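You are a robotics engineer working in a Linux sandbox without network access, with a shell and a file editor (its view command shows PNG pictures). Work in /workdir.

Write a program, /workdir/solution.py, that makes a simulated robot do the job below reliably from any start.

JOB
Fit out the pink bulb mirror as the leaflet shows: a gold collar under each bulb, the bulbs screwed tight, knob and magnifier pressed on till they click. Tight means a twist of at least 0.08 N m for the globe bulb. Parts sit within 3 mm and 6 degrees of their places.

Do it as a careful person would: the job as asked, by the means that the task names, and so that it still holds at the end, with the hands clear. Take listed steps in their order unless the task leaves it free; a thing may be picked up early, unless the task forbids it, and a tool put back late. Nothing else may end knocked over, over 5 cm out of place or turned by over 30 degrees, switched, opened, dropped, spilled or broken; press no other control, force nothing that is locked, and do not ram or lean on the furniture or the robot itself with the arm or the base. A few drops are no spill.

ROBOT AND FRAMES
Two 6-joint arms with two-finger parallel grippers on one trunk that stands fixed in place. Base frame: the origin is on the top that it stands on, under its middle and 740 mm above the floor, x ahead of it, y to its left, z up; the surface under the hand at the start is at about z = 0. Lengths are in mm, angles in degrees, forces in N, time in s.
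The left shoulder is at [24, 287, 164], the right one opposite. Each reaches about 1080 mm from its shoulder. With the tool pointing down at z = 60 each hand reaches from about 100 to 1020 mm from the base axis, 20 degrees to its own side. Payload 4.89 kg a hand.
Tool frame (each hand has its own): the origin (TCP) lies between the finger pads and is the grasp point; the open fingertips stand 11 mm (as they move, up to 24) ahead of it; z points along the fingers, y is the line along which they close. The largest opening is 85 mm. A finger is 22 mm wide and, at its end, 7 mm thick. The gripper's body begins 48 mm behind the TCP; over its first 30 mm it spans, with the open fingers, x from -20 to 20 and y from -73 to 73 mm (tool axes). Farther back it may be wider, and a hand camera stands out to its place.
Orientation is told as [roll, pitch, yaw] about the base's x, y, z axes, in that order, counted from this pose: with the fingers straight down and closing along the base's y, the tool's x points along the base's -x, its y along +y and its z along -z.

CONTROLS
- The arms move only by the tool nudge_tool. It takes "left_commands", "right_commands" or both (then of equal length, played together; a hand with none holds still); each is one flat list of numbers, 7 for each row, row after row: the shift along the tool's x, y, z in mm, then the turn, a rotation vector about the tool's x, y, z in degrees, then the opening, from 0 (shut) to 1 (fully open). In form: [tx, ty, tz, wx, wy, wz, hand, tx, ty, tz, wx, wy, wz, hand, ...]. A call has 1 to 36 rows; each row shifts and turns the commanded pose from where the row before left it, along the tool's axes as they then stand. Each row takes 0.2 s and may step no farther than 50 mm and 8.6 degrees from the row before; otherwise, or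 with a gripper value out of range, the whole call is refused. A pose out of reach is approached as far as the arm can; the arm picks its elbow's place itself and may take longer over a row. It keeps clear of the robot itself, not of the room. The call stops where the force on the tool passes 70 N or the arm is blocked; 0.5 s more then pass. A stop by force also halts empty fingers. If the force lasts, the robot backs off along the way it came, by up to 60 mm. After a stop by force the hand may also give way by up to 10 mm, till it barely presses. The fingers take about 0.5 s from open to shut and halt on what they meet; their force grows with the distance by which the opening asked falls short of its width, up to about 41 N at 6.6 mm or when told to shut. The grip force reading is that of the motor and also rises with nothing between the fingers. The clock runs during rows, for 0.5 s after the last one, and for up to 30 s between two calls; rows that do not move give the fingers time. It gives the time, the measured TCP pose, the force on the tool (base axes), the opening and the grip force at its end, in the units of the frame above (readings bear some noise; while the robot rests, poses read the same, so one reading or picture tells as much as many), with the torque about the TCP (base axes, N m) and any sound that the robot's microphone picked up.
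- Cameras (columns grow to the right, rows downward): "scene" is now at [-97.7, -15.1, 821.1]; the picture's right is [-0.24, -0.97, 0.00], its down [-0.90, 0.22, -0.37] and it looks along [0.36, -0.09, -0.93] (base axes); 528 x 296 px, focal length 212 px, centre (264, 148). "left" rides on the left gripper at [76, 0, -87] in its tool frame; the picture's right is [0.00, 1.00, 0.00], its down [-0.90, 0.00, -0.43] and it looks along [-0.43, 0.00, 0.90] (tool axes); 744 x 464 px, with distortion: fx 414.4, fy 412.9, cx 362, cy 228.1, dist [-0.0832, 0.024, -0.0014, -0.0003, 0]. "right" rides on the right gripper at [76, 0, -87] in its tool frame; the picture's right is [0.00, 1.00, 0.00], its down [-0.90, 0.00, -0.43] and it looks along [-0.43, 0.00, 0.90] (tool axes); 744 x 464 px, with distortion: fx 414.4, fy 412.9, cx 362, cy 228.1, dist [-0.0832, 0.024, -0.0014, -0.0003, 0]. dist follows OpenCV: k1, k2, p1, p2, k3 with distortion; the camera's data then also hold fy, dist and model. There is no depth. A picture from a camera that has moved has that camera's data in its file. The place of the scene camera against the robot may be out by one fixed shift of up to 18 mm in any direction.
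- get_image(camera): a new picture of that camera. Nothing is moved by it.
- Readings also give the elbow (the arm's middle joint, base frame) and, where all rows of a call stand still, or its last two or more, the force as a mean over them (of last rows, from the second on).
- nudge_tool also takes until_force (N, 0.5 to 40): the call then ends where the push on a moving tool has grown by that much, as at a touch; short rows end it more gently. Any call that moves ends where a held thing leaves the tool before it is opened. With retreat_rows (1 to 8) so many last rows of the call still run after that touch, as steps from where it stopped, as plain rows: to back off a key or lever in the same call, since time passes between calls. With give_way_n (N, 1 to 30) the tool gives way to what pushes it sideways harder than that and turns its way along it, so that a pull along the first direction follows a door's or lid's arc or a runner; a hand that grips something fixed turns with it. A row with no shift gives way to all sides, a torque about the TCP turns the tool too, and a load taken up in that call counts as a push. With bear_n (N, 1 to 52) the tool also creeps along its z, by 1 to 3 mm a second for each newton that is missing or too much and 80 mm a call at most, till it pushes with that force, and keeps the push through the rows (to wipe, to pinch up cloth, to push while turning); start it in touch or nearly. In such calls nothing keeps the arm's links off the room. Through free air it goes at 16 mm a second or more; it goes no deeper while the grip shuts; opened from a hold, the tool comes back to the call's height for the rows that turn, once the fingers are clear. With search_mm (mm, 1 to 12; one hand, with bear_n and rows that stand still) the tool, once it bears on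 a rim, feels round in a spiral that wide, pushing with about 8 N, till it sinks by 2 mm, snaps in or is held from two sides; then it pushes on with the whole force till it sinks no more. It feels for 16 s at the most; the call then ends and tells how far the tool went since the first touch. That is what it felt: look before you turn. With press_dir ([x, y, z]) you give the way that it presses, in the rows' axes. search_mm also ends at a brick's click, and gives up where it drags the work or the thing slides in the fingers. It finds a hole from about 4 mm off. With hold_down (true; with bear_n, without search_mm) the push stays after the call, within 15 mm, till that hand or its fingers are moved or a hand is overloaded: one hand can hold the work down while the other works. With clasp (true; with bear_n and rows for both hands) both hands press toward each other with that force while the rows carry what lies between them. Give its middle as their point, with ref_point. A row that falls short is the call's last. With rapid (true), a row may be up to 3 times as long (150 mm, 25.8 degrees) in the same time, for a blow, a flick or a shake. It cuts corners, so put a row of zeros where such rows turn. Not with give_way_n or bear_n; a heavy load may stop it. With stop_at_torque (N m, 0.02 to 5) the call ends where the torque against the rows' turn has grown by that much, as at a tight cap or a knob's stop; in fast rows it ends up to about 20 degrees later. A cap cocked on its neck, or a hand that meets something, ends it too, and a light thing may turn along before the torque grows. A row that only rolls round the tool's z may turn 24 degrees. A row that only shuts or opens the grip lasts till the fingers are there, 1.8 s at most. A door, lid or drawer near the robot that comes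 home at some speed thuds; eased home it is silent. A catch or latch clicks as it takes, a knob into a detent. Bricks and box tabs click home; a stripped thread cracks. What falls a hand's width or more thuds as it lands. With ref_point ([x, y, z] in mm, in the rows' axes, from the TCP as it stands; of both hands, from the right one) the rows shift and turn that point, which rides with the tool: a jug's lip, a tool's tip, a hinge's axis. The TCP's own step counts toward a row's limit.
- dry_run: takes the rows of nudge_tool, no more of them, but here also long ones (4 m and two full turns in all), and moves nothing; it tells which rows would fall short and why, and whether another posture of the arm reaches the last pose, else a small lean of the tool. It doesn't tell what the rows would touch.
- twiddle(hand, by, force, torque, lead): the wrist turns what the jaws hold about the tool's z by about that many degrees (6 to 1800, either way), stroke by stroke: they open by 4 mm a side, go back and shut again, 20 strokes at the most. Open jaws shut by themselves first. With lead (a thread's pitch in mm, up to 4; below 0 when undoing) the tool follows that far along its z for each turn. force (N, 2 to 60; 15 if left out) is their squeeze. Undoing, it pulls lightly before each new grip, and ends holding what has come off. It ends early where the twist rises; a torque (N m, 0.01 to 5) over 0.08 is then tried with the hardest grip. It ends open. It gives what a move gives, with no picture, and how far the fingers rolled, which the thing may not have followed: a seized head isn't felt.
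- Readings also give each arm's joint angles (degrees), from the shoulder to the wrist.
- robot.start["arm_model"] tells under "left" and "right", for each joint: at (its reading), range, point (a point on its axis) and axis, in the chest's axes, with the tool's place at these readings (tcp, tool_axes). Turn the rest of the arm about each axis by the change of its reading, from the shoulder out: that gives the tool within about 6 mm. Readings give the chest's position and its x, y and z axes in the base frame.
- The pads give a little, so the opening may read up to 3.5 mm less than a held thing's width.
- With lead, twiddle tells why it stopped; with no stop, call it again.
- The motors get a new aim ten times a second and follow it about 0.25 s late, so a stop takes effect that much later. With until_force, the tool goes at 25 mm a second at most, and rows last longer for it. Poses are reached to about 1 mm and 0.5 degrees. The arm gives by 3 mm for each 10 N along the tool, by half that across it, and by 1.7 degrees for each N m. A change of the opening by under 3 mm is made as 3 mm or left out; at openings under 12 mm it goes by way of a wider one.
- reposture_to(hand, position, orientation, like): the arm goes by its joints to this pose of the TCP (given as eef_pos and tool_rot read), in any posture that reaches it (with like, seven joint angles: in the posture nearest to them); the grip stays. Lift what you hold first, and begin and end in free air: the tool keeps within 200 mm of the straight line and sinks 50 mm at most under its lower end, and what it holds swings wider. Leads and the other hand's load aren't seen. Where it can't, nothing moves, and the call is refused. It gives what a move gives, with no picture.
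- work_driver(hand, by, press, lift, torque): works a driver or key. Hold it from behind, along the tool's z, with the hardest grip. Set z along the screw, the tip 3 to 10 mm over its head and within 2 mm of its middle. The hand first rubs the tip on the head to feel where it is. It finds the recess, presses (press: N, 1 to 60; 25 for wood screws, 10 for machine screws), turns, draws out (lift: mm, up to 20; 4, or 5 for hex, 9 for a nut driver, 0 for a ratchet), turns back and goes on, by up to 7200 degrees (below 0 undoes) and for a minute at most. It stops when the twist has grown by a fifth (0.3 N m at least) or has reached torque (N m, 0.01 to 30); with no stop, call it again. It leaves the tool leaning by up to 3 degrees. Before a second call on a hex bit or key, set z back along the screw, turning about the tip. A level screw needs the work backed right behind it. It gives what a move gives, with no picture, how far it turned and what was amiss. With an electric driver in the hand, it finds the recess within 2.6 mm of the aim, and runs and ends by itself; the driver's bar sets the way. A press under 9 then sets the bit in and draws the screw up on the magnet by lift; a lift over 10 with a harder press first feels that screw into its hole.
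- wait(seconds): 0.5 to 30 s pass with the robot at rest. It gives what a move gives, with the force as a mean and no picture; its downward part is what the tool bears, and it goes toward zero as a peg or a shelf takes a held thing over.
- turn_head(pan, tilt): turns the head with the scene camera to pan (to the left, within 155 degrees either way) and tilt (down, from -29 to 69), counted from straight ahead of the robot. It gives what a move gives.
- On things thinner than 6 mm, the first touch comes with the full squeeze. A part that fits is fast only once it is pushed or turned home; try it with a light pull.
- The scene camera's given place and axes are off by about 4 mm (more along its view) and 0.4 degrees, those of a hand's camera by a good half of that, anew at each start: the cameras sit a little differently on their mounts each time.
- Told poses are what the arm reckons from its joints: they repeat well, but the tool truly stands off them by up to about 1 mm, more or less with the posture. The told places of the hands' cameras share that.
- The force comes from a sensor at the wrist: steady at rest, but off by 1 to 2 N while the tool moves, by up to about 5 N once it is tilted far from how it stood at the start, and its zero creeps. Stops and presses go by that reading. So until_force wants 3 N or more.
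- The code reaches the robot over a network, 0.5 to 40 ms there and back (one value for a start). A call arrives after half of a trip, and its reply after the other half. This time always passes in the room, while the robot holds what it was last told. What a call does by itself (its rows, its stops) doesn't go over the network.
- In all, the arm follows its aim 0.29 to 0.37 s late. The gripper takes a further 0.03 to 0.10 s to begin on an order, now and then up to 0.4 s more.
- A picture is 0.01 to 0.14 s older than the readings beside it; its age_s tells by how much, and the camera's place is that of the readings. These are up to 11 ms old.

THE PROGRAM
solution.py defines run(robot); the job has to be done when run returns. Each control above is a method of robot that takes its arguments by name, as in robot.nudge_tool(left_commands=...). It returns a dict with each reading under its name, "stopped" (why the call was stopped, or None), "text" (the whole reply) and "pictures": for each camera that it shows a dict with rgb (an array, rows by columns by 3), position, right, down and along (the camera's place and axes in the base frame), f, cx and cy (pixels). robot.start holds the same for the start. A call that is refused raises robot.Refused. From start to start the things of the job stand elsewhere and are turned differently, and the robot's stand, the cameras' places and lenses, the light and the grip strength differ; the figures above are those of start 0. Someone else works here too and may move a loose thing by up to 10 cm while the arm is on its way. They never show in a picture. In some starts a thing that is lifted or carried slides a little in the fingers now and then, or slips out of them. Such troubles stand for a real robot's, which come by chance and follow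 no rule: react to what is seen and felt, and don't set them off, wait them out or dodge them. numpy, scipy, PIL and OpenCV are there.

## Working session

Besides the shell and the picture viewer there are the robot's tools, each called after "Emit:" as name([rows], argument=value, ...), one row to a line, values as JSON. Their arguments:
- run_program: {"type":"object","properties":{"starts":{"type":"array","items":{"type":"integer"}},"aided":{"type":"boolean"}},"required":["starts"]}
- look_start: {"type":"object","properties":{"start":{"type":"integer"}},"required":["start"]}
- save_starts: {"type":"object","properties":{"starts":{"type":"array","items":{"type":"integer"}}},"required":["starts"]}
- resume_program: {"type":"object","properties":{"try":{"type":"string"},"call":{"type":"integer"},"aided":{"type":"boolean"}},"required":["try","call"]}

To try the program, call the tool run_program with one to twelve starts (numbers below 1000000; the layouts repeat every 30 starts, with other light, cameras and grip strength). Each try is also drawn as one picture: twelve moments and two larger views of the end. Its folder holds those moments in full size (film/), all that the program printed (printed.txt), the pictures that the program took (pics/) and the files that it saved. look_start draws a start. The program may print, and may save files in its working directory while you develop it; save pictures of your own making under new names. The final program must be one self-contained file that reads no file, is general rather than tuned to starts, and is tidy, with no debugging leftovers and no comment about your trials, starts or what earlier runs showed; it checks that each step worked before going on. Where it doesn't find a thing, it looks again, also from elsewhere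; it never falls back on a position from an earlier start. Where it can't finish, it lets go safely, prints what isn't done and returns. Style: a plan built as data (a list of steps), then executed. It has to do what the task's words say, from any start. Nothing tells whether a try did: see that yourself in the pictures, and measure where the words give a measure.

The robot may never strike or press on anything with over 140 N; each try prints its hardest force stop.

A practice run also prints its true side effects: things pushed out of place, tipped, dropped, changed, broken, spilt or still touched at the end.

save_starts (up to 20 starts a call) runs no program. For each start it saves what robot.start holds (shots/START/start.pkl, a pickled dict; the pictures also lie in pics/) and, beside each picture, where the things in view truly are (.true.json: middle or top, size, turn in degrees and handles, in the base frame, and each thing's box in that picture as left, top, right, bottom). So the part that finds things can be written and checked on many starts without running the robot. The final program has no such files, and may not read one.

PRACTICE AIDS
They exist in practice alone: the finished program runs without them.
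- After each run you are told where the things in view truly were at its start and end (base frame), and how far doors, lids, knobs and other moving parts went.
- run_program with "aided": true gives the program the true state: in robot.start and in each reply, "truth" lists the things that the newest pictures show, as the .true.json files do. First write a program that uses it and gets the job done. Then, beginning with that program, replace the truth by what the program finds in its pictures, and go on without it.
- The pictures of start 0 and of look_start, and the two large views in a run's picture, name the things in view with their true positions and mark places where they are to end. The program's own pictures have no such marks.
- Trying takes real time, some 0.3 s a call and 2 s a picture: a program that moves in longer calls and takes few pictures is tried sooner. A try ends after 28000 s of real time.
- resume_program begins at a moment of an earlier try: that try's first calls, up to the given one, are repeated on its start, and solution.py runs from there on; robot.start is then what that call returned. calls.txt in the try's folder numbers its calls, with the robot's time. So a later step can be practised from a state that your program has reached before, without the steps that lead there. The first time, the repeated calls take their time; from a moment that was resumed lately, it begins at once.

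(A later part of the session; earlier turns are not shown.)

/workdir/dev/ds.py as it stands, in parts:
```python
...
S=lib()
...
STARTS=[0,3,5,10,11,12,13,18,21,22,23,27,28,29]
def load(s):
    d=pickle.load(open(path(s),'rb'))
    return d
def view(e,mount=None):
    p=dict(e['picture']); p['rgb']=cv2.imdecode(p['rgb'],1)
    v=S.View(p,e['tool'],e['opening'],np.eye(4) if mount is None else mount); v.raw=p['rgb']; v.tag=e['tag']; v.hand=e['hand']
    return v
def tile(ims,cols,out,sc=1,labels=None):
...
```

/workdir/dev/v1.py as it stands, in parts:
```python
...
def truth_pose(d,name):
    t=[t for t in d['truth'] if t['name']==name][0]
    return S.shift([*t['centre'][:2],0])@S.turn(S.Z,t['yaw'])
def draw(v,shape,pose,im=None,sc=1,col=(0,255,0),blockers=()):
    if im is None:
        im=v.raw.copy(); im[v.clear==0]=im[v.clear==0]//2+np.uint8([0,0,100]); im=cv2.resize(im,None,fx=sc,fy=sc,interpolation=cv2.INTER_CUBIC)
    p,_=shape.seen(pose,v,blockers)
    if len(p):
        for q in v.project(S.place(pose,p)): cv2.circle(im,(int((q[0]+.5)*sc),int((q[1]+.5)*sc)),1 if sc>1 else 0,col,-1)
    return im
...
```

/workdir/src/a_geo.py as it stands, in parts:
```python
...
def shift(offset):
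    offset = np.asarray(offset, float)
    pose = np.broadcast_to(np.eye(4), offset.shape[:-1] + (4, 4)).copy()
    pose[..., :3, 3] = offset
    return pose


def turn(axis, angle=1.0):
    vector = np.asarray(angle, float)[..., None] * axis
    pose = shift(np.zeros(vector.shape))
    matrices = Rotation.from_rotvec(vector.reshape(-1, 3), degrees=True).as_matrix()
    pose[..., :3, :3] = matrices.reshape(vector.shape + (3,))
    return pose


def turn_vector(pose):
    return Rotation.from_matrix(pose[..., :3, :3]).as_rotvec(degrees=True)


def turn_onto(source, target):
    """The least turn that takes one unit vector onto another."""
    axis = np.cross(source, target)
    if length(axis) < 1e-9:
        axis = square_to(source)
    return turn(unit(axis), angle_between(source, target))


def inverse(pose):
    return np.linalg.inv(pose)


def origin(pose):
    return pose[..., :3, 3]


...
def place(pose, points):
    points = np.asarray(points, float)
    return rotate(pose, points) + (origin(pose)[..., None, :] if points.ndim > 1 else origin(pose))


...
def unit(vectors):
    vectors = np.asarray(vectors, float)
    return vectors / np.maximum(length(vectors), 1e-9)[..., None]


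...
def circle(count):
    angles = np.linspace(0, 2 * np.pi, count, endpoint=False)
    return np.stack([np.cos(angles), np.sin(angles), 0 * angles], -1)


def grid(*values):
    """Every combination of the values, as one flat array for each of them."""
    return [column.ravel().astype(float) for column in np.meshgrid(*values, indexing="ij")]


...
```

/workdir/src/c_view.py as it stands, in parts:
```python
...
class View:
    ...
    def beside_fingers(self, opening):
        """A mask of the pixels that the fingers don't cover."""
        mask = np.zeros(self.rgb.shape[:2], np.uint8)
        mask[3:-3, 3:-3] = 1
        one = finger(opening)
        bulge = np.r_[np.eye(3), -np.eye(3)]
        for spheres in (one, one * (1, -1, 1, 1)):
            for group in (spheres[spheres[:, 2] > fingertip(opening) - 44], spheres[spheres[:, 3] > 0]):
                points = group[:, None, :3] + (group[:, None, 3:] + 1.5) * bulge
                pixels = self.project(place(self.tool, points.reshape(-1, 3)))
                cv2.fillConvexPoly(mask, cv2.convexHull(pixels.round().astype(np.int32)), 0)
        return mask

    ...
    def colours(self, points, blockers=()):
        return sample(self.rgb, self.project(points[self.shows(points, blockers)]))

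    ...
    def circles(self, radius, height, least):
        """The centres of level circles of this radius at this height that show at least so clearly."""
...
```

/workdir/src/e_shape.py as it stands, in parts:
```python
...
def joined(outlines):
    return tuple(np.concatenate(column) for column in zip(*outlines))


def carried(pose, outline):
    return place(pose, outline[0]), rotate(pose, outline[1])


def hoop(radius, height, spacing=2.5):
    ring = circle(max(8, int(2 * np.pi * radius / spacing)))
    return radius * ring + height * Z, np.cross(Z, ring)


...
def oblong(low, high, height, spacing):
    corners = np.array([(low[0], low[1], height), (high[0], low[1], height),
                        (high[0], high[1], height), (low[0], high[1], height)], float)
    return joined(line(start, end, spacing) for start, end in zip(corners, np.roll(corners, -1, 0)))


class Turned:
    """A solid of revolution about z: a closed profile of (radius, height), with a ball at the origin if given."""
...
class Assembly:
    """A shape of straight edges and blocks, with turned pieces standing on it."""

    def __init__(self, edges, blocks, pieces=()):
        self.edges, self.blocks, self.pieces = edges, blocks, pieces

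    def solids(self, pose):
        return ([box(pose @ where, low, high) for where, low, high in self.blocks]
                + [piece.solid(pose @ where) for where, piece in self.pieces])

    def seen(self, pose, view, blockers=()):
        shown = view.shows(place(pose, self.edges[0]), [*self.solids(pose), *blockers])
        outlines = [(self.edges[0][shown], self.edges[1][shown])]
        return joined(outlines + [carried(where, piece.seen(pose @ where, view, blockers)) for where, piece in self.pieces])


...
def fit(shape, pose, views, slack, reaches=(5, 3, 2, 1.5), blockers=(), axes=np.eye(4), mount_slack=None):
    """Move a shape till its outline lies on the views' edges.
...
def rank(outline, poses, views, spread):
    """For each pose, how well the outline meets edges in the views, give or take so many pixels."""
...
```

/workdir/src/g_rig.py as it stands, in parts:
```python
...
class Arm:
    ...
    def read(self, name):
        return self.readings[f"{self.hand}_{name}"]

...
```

```bash
cd /workdir; cat > src/f_kit.py <<'E'
# ------------------------------------------------------------------------------------------------
# The kit's measures
# ------------------------------------------------------------------------------------------------

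FRAME_TOP, SOCKET_TOP, RACK_TOP = 28.0, 52.0, 30.0
SOCKETS = [shift((u, v, 0)) for u, v in ((0, 102), (118, 60), (-118, 60), (118, -45), (-118, -45))]
SHAFT, STUD = shift((62, -104, 0)), shift((-55, -102, 0))
RACK_HOLES = [shift((57.8 * place_in_row, 0, 0)) for place_in_row in range(-2, 3)]
LEAFLET_LEAN = turn(Y, 28.6)

SOCKET_SHAPE = Turned([(13, 28), (13, 50.3), (11.6, 52), (8.8, 52), (7.3, 50.3), (7.3, 28)], (0, 1, 4), (0,))
SHAFT_SHAPE = Turned([(7, 28), (7, 31), (3, 31), (3, 42.8), (2, 44), (0, 44), (0, 28)], (1,), (2,))
STUD_SHAPE = Turned([(9, 28), (9, 31), (5, 31), (5, 37.8), (4, 39), (0, 39), (0, 28)], (1,), (2,))
GLASS_EDGE = oblong((-83.3, -65.3), (83.3, 68.9), 29.5, 4)
FRAME = Assembly(
    GLASS_EDGE, [(np.eye(4), (-150, -135, 0), (150, 135, FRAME_TOP))],
    [(where, SOCKET_SHAPE) for where in SOCKETS] + [(SHAFT, SHAFT_SHAPE), (STUD, STUD_SHAPE)],
    sketch=joined([oblong((-149, -134), (149, 134), FRAME_TOP, 35), oblong((-83.3, -65.3), (83.3, 68.9), 29.5, 30)]
                  + [carried(where, hoop(7.3, 50.3, 6)) for where in SOCKETS]))
RACK = Assembly(
    joined([oblong((-142, -28), (142, 28), RACK_TOP, 5)] + [carried(hole, hoop(7.6, RACK_TOP)) for hole in RACK_HOLES]),
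    [(np.eye(4), (-142, -28, 0), (142, 28, RACK_TOP))],
    sketch=joined([oblong((-142, -28), (142, 28), RACK_TOP, 25)]
                  + [carried(hole, hoop(7.6, RACK_TOP, 6)) for hole in RACK_HOLES]))
LEAFLET = Assembly(
    carried(LEAFLET_LEAN @ turn(Y, -90), oblong((0, -210), (302, 210), 0, 8)),
    [(LEAFLET_LEAN, (0, -210, 0), (5, 210, 302)), (np.eye(4), (0, -210, 0), (193, 210, 3))],
    sketch=carried(LEAFLET_LEAN @ turn(Y, -90), oblong((0, -210), (302, 210), 0, 22)))

E
python3 - <<'E'
s=open('src/e_shape.py').read()
s=s.replace('''    """A shape of straight edges and blocks, with turned pieces standing on it."""

    def __init__(self, edges, blocks, pieces=()):
        self.edges, self.blocks, self.pieces = edges, blocks, pieces
''','''    """A thing of blocks with turned pieces on them; its sketch is a sparse outline to search for."""

    def __init__(self, edges, blocks, pieces=(), sketch=None):
        self.edges, self.blocks, self.pieces, self.sketch = edges, blocks, pieces, sketch
''')
s+='''
def hunt(shape, guess, views, spans, blockers=()):
    """Search the table for a big thing, so far (along x, along y, turned) from the guess."""
    poses = guess[None]
    for step in (9, 3):
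        x, y, yaw = grid(*(np.arange(-span, span + 1e-3, size) for span, size in zip(spans, (step, step, 0.4 * step))))
        poses = (shift(np.c_[x, y, 0 * x])[:, None] @ poses @ turn(Z, yaw)[:, None]).reshape(-1, 4, 4)
        scores = rank(shape.sketch, poses, views, spread=step // 2 + 1)
        poses, spans = poses[np.argsort(-scores)[:40]], (6, 6, 2.4)
    return fit(shape, poses[0], views, (5, 5, 0, 0, 0, 3), blockers=blockers)

'''
open('src/e_shape.py','w').write(s)
s=open('src/c_view.py').read()
s=s.replace("(group[:, None, 3:] + 1.5)","(group[:, None, 3:] + 2.5)")
open('src/c_view.py','w').write(s)
E
cat > dev/v4.py <<'E'
from v1 import *
M=pickle.load(open('dev/mounts.pkl','rb'))
def err(f,T,m=360): return '(%5.1f %5.1f %5.1f) s%.2f n%3d'%(*(S.origin(f.pose)-S.origin(T))[:2],(S.turn_vector(S.inverse(T)@f.pose)[2]+m/2)%m-m/2,f.support,f.points)
for s in STARTS:
    d=load(s); F=truth_pose(d,'mirror frame'); R=truth_pose(d,'bulb rack')@S.turn(S.Z,90); L=truth_pose(d,'mirror leaflet')@S.turn(S.Z,90)@S.shift((-96.5,0,0))
    v0=[view(e) for e in d['data'] if e['tag']=='survey0'][:1]
    t=time.time(); f=S.hunt(S.FRAME,S.shift((300,0,0)),v0,(135,180,180)); t1=time.time()
    vs=[view(e,M[s,e['hand']]) for e in d['data'] if e['tag'] in('survey0','survey1','survey2')]
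    t2=time.time(); r=S.hunt(S.RACK,S.shift((330,-250,0)),vs[:2]+vs[5:],(135,180,90)); t3=time.time()
    vl=vs[:2]+vs[3:5]
    l=S.hunt(S.LEAFLET,S.shift((510,0,0)),vl,(90,225,14.4)); t4=time.time()
    print(s,'F',err(f,F),'R',err(r,R,180),'L',err(l,L),'%.1f %.1f %.1f'%(t1-t,t3-t2,t4-t3))
    if s==21: tile([draw(v,S.RACK,r.pose,draw(v,S.LEAFLET,l.pose,sc=1.3),sc=1.3) for v in vl],2,'view/a.png')
E
python3 dev/v4.py
```

```text
0 F ( -0.3  -2.7  -0.0) s0.87 n595 R (  0.4  -0.0  -0.1) s0.92 n508 L (  1.5   0.2  -0.5) s0.56 n133 2.7 2.9 1.1
3 F (  2.6   1.3  -0.0) s0.88 n621 R (  1.6   0.2  -0.0) s0.66 n389 L (  1.2  -1.6   0.2) s0.67 n154 2.7 2.9 1.2
5 F (  1.2  -2.4   0.0) s0.81 n477 R (  1.5  -0.4   0.1) s0.93 n440 L (  3.4  -1.1  -0.1) s0.68 n128 2.6 2.8 1.2
10 F ( -0.5  -2.5  -0.1) s0.66 n459 R ( -0.3  -1.4  -0.2) s0.79 n437 L (  1.2  -1.2  -0.2) s0.83 n146 2.5 2.8 1.1
11 F ( -4.6   0.9   0.6) s0.61 n363 R ( -0.6   1.1   0.4) s0.86 n485 L (  2.0  -0.1   0.1) s0.84 n131 2.5 2.9 1.4
12 F (  0.6  -1.7  -0.1) s0.72 n503 R (  0.1  -0.2   0.1) s0.64 n342 L (  1.8   0.8   0.2) s0.63 n141 3.0 2.8 1.1
13 F (  2.5  -2.7  -0.3) s0.70 n459 R ( -1.4   0.5   0.4) s0.64 n336 L (  0.2   1.1  -0.0) s0.73 n127 2.6 2.9 1.2
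18 F (  0.7   3.9  -0.1) s0.78 n549 R (  0.6   1.3  -0.3) s0.73 n402 L (  2.2  -0.4   0.2) s0.84 n148 2.7 2.9 1.1
21 F (  1.5   1.1  -0.2) s0.81 n541 R (  1.4  -0.2  -0.1) s0.79 n466 L (  2.1   1.8  -0.0) s0.62 n124 2.6 3.5 1.5
22 F (  1.6   2.2   0.7) s0.88 n615 R ( -0.0   1.2   0.2) s0.60 n330 L (  2.7  -1.1   0.5) s0.58 n120 3.5 4.0 1.5
23 F (  2.0   0.5   0.1) s0.87 n520 R (  1.5   0.3   0.0) s0.78 n361 L (  3.1   0.5  -0.4) s0.58 n102 3.2 3.9 1.5
27 F ( -4.5  -1.7  -0.1) s0.65 n456 R ( -1.1  -0.7  -0.1) s0.79 n433 L (  0.8  -0.8  -0.4) s0.92 n161 2.7 3.3 1.5
28 F (  1.2  -2.7   0.2) s0.84 n501 R ( -0.9   0.7  -0.1) s0.69 n339 L (  2.5  -2.6   0.1) s0.46 n 80 3.7 4.4 1.6
29 F ( -1.0  -0.7   0.1) s0.76 n458 R ( -0.1  -0.3   0.2) s0.91 n430 L (  1.4  -0.3   0.4) s0.73 n150 3.7 4.3 1.7
```

View /workdir/view/a.png

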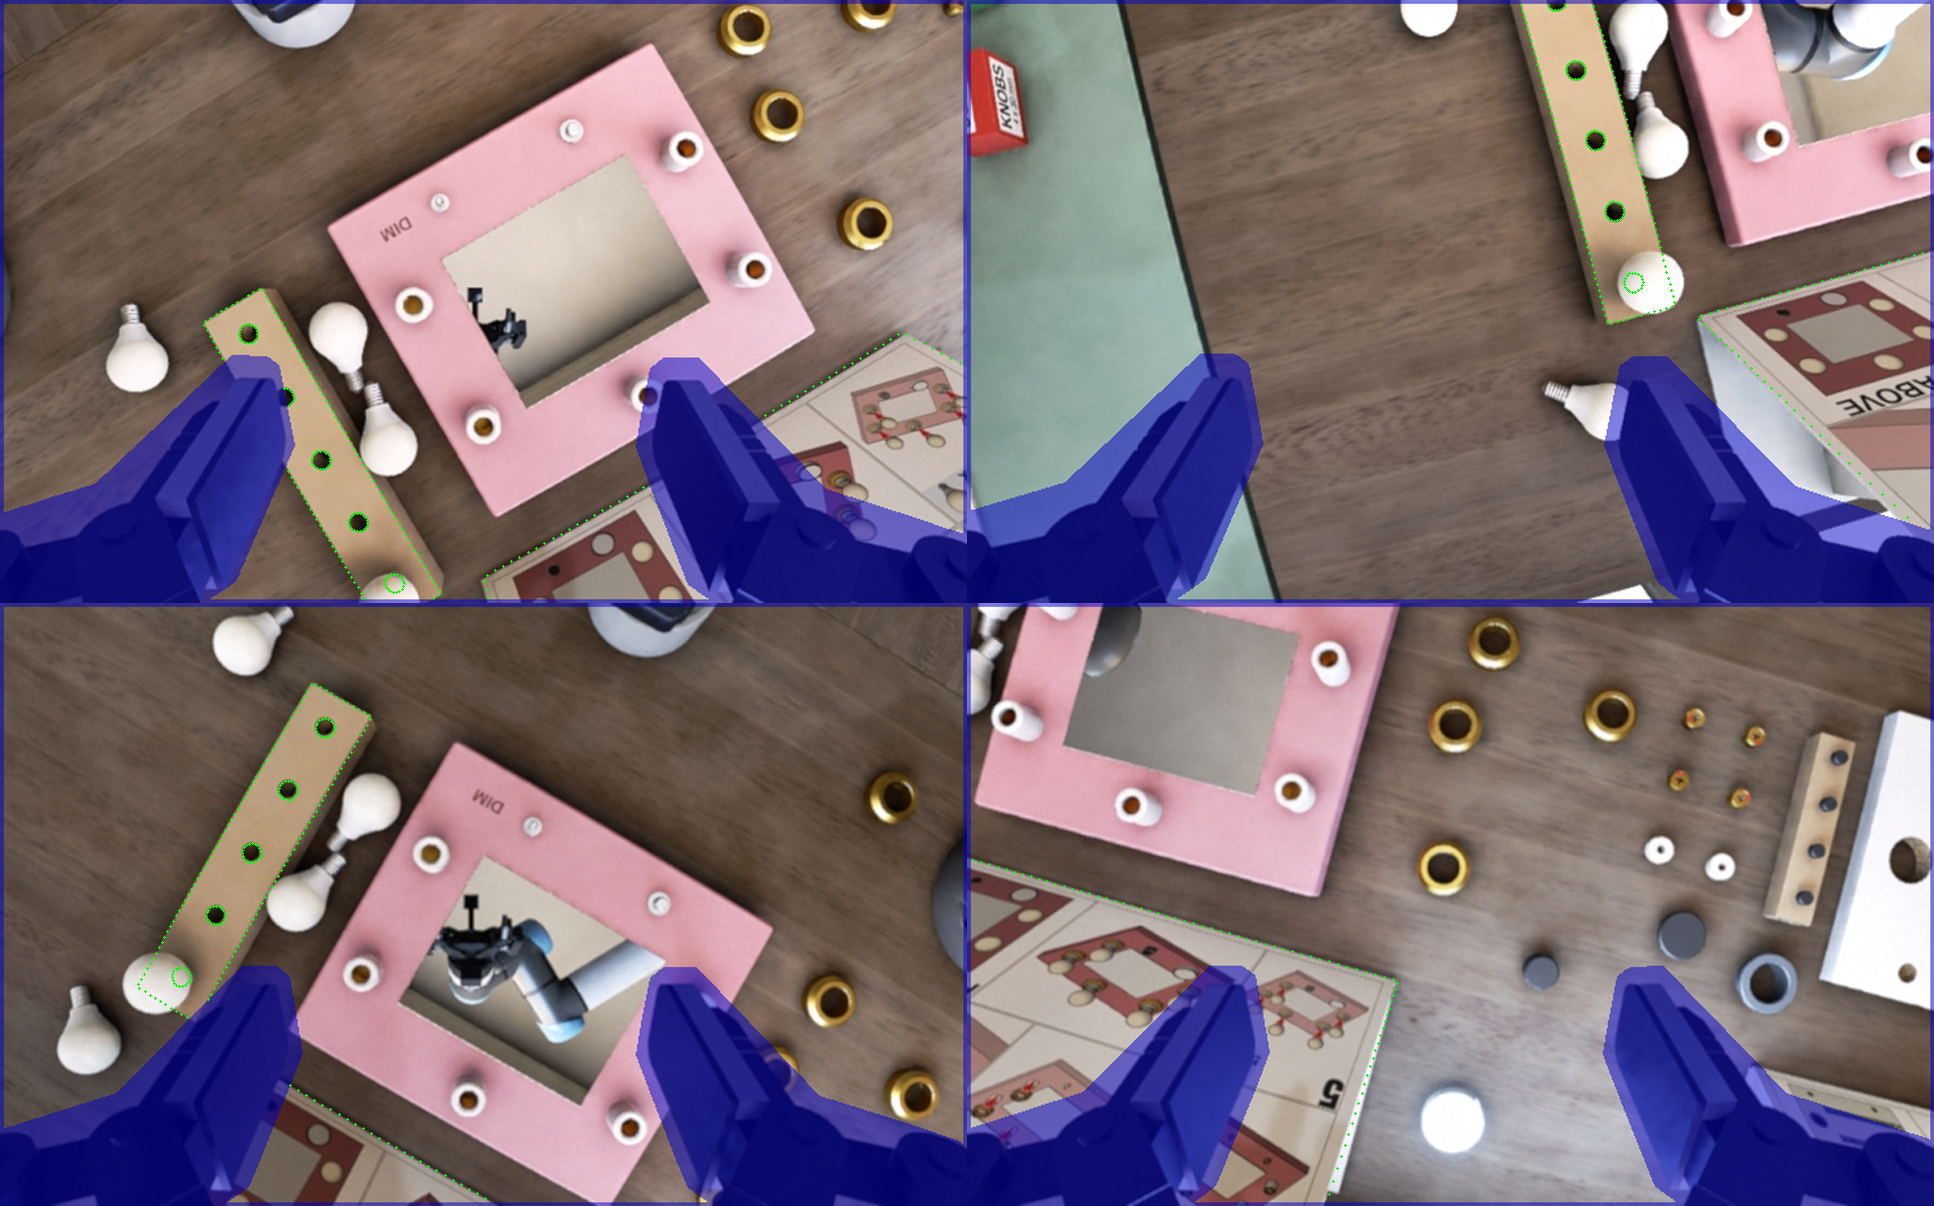

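```bash
cd /workdir; cat >> src/f_kit.py <<'E'
GLOBE, BULB_TIP = 22.5, 55.5


@dataclass(frozen=True, eq=False)
class Kind:
    """A kind of loose part: its shape, its plainest rim (radius, height), and points that show its colour."""
    name: str
    shape: Turned
    rim: tuple
    skin: np.ndarray


COLLAR = Kind("collar", Turned([(13.6, 0), (22, 0), (22, 9.6), (18, 14), (13.6, 14)], (1, 2, 3, 4), (1,)),
              (22, 8), np.r_[hoop(15.8, 14)[0], hoop(20, 11.9)[0]])
KNOB = Kind("knob", Turned([(0, 0), (14, 0), (14, 17.3), (12.7, 19.4), (0, 19.4)], (1, 2, 3), (1,)),
            (13.7, 17), np.r_[hoop(4, 19.4)[0], hoop(9, 19.4)[0]])
MAGNIFIER = Kind("magnifier", Turned([(0, 0), (26, 0), (26, 12.7), (25, 14), (23, 14), (0, 14)], (1, 2, 4), (1,)),
                 (25.5, 12), hoop(24.3, 14)[0])
BULB = Kind("bulb", Turned([(0, -BULB_TIP), (2.5, -BULB_TIP), (6.9, -51), (6.9, -33), (9.5, -33), (10.7, -26.5),
                            (17.6, -14), (0, 0)], (4,), (1, 2, 4, 5), GLOBE),
            (GLOBE, 0), np.r_[hoop(8, 21.2)[0], hoop(15, 17)[0]])
KINDS = (COLLAR, KNOB, MAGNIFIER, BULB)

E
cat > dev/v5.py <<'E'
from v1 import *
M=pickle.load(open('dev/mounts.pkl','rb'))
NAME={'bulb collar':S.COLLAR,'dimmer knob':S.KNOB,'round magnifier':S.MAGNIFIER,'globe bulb':S.BULB}
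rows=[];t0=time.time()
for s in STARTS:
    d=load(s)
    for n,e in enumerate(d['data']):
        if not(e['tag'].startswith('survey') or (e['tag'].startswith('part') and n%3==0)): continue
        v=view(e,M[s,e['hand']])
        for k in S.KINDS:
            for base in((22.5,62.5) if k is S.BULB else (0,)):
                cs,votes=v.circles(k.rim[0],k.rim[1]+base,0.2)
                for c,vo in zip(cs,votes):
                    P=S.shift(c-k.rim[1]*S.Z)
                    near=min(d['truth'],key=lambda t:np.hypot(*(np.array(t['centre'][:2])-c[:2]))); dist=np.hypot(*(np.array(near['centre'][:2])-c[:2]))
                    true=NAME.get(near['name']) is k and (dist<4 if k is not S.BULB else (dist<20 and abs(base-near['centre'][2]-10)<22))
                    Q=P@S.turn_onto(S.Z,S.unit(v.eye-c)) if k is S.BULB else P
                    body=v.colours(S.place(Q,k.skin)); ar=v.colours(S.place(P,S.hoop(k.rim[0]+14,0)[0]))
                    if len(body)<10 or len(ar)<10: continue
                    f=S.fit(k.shape,P,[v],(3,3,0,0,0,0),(4,2,1.5))
                    rows.append((s,n,k.name,true,vo,f.support,f.points,np.median(body,0),np.median(ar,0),body,near['name'] if dist<30 else '',c,np.median(v.rgb[::4,::4].reshape(-1,3),0)))
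pickle.dump(rows,open('/tmp/rows.pkl','wb')); print(len(rows),time.time()-t0)
E
python3 dev/v5.py; cat > dev/v6.py <<'E'
import pickle,numpy as np,cv2
rows=pickle.load(open('/tmp/rows.pkl','rb'))
ims=[]
def plot(name,fx,fy,rx,ry,lab):
    im=np.full((380,440,3),255,np.uint8)
    for tr in(False,True):
      for r in rows:
        if r[2]!=name or r[3]!=tr: continue
        x=(fx(r)-rx[0])/(rx[1]-rx[0]); y=(fy(r)-ry[0])/(ry[1]-ry[0])
        cv2.circle(im,(int(np.clip(x,0,1)*430+5),int(375-np.clip(y,0,1)*350)),2,(0,160,0) if tr else ((0,0,255) if r[5]>.45 else (190,190,190)),-1)
    cv2.putText(im,f'{name} {lab} x{rx} y{ry}',(2,14),0,.4,(0,0,0)); cv2.rectangle(im,(0,0),(439,379),(0,0,0)); ims.append(im)
L=np.log
for n in('collar','knob','magnifier','bulb'):
    plot(n,lambda r:r[4],lambda r:r[5],(0,1),(0,1),'vote/support')
    plot(n,lambda r:L(r[7][0]/r[7][2]),lambda r:L(r[7][0]/r[7][1]),(-1,2),(-.5,.8),'lnR/B,lnR/G')
    plot(n,lambda r:L(r[7][0]/r[7][2])-L(r[8][0]/r[8][2]),lambda r:L(r[7].sum()/r[8].sum()),(-1,2),(-1.5,2.5),'rel R/B, relL')
    plot(n,lambda r:r[7].mean(),lambda r:r[9].mean(1).std()/r[7].mean(),(0,255),(0,.5),'L,std')
cv2.imwrite('view/a.png',np.vstack([np.hstack(ims[i:i+4]) for i in range(0,16,4)]))
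E
python3 dev/v6.py
```

```text
Still running in the background as job /tmp/bash_jobs.1000/aa9e2936f099 (pid 2437).
```

View /workdir/view/a.png

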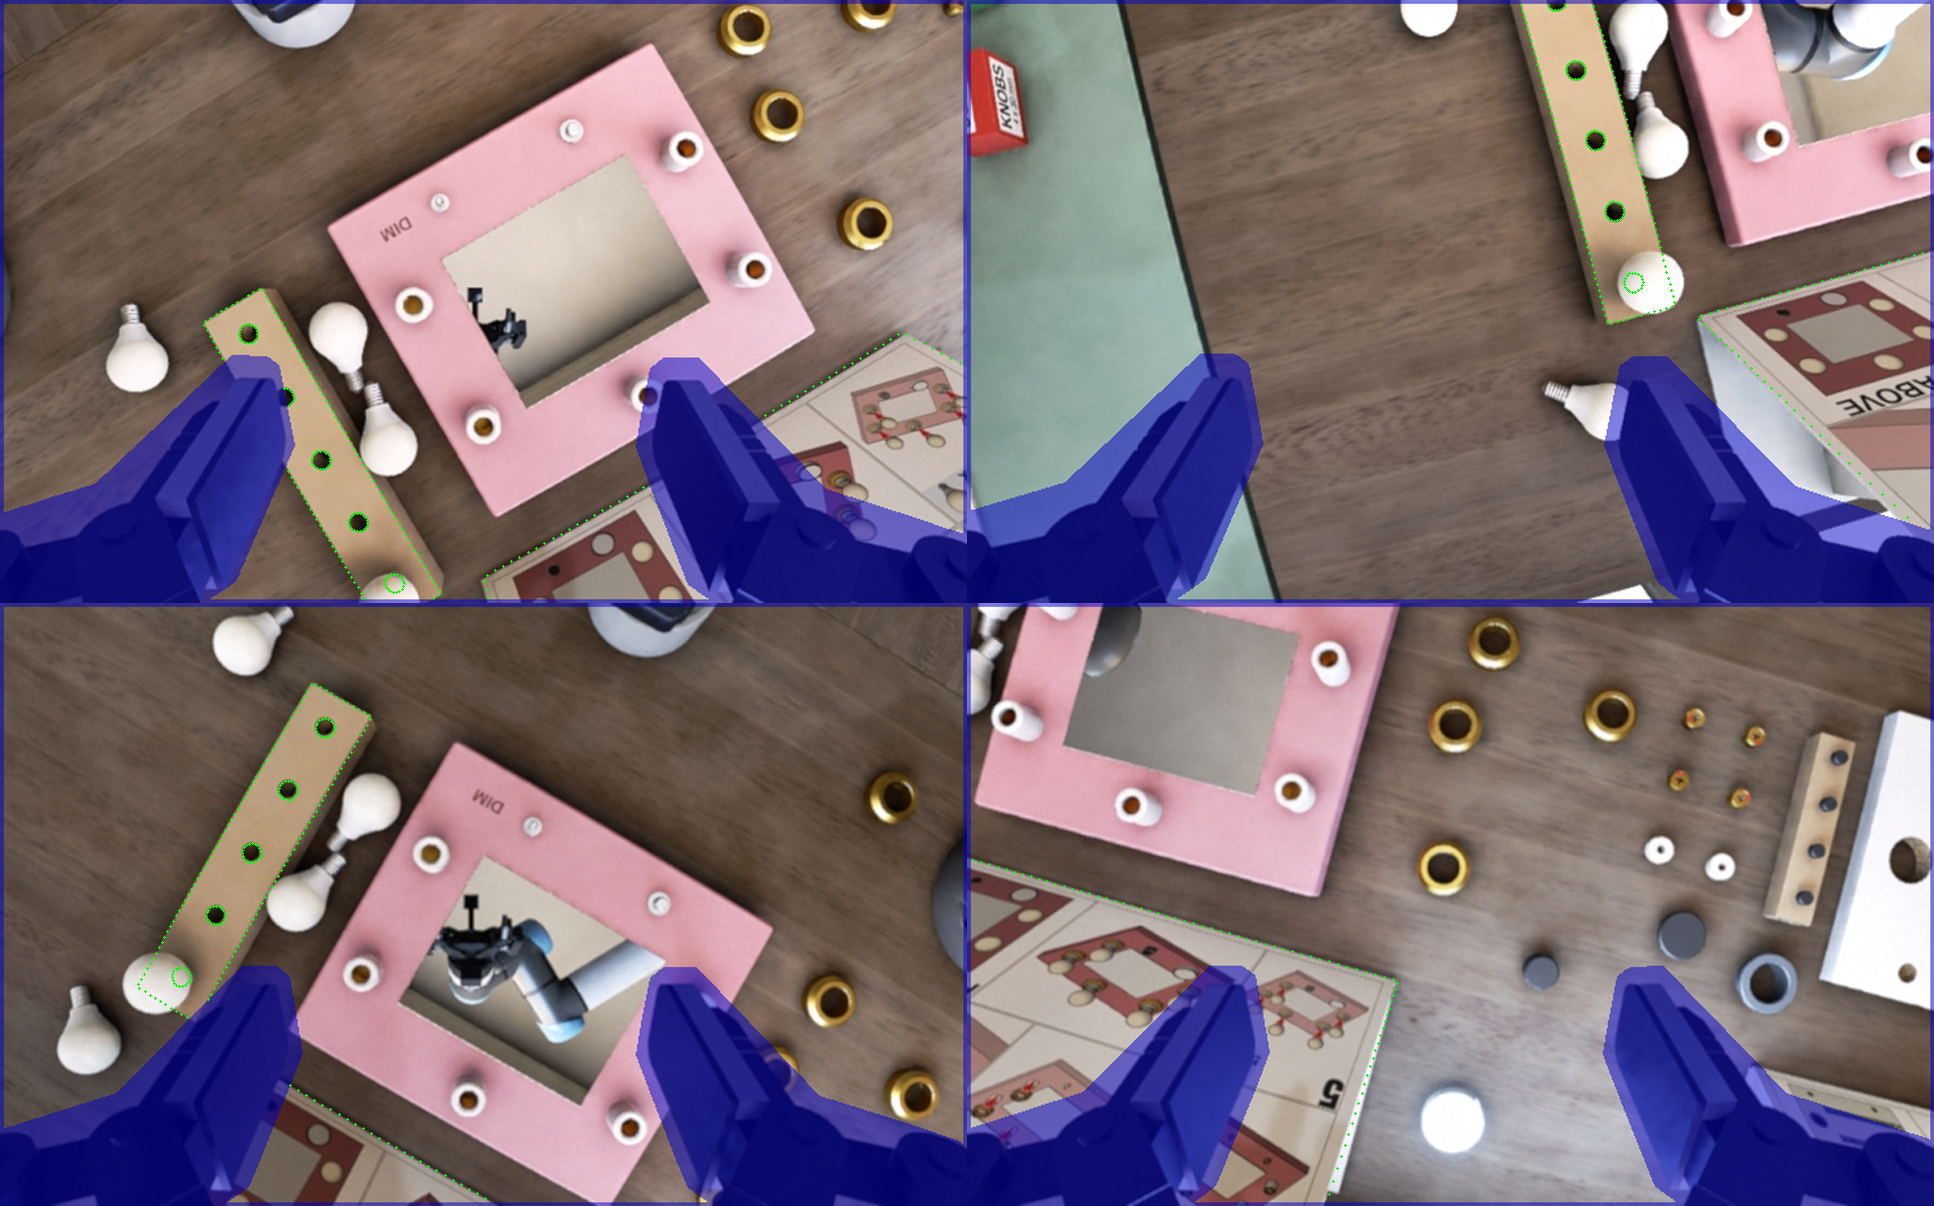

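```bash
cd /workdir; kill -- -$(cat /tmp/bash_jobs.1000/aa9e2936f099/pid); sed -i 's/k.rim\[1\]+base,0.2)/k.rim[1]+base,0.36)/; s/n%3==0/n%5==0/' dev/v5.py; export OMP_NUM_THREADS=1; timeout 500 python3 dev/v5.py && cat > dev/v6.py <<'E'
import pickle,numpy as np,cv2
rows=pickle.load(open('/tmp/rows.pkl','rb'))
ims=[]
def plot(name,fx,fy,rx,ry,lab):
    im=np.full((300,380,3),255,np.uint8)
    for tr in(False,True):
      for r in rows:
        if r[2]!=name or r[3]!=tr: continue
        x=(fx(r)-rx[0])/(rx[1]-rx[0]); y=(fy(r)-ry[0])/(ry[1]-ry[0])
        cv2.circle(im,(int(np.clip(x,0,1)*370+5),int(295-np.clip(y,0,1)*270)),2,(0,160,0) if tr else ((0,0,255) if r[5]>.45 else (190,190,190)),-1)
    cv2.putText(im,f'{name} {lab} x{rx} y{ry}',(2,14),0,.4,(0,0,0)); cv2.rectangle(im,(0,0),(379,299),(0,0,0)); ims.append(im)
L=np.log
for n in('collar','knob','magnifier','bulb'):
    plot(n,lambda r:r[4],lambda r:r[5],(0,1),(0,1),'vote/support')
    plot(n,lambda r:L(r[7][0]/r[7][2]),lambda r:L(r[7][0]/r[7][1]),(-1,2),(-.5,.8),'lnR/B,lnR/G')
    plot(n,lambda r:L(r[7][0]/r[7][2])-L(r[8][0]/r[8][2]),lambda r:L(r[7].sum()/r[8].sum()),(-1,2),(-1.5,2.5),'rel R/B, relL')
    plot(n,lambda r:r[7].mean(),lambda r:r[9].mean(1).std()/r[7].mean(),(0,255),(0,.5),'L,std')
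cv2.imwrite('view/a.png',np.vstack([np.hstack(ims[i:i+4]) for i in range(0,16,4)]))
E
python3 dev/v6.py 2>&1 | tail -3
```

```text
8818 109.99154424667358
```

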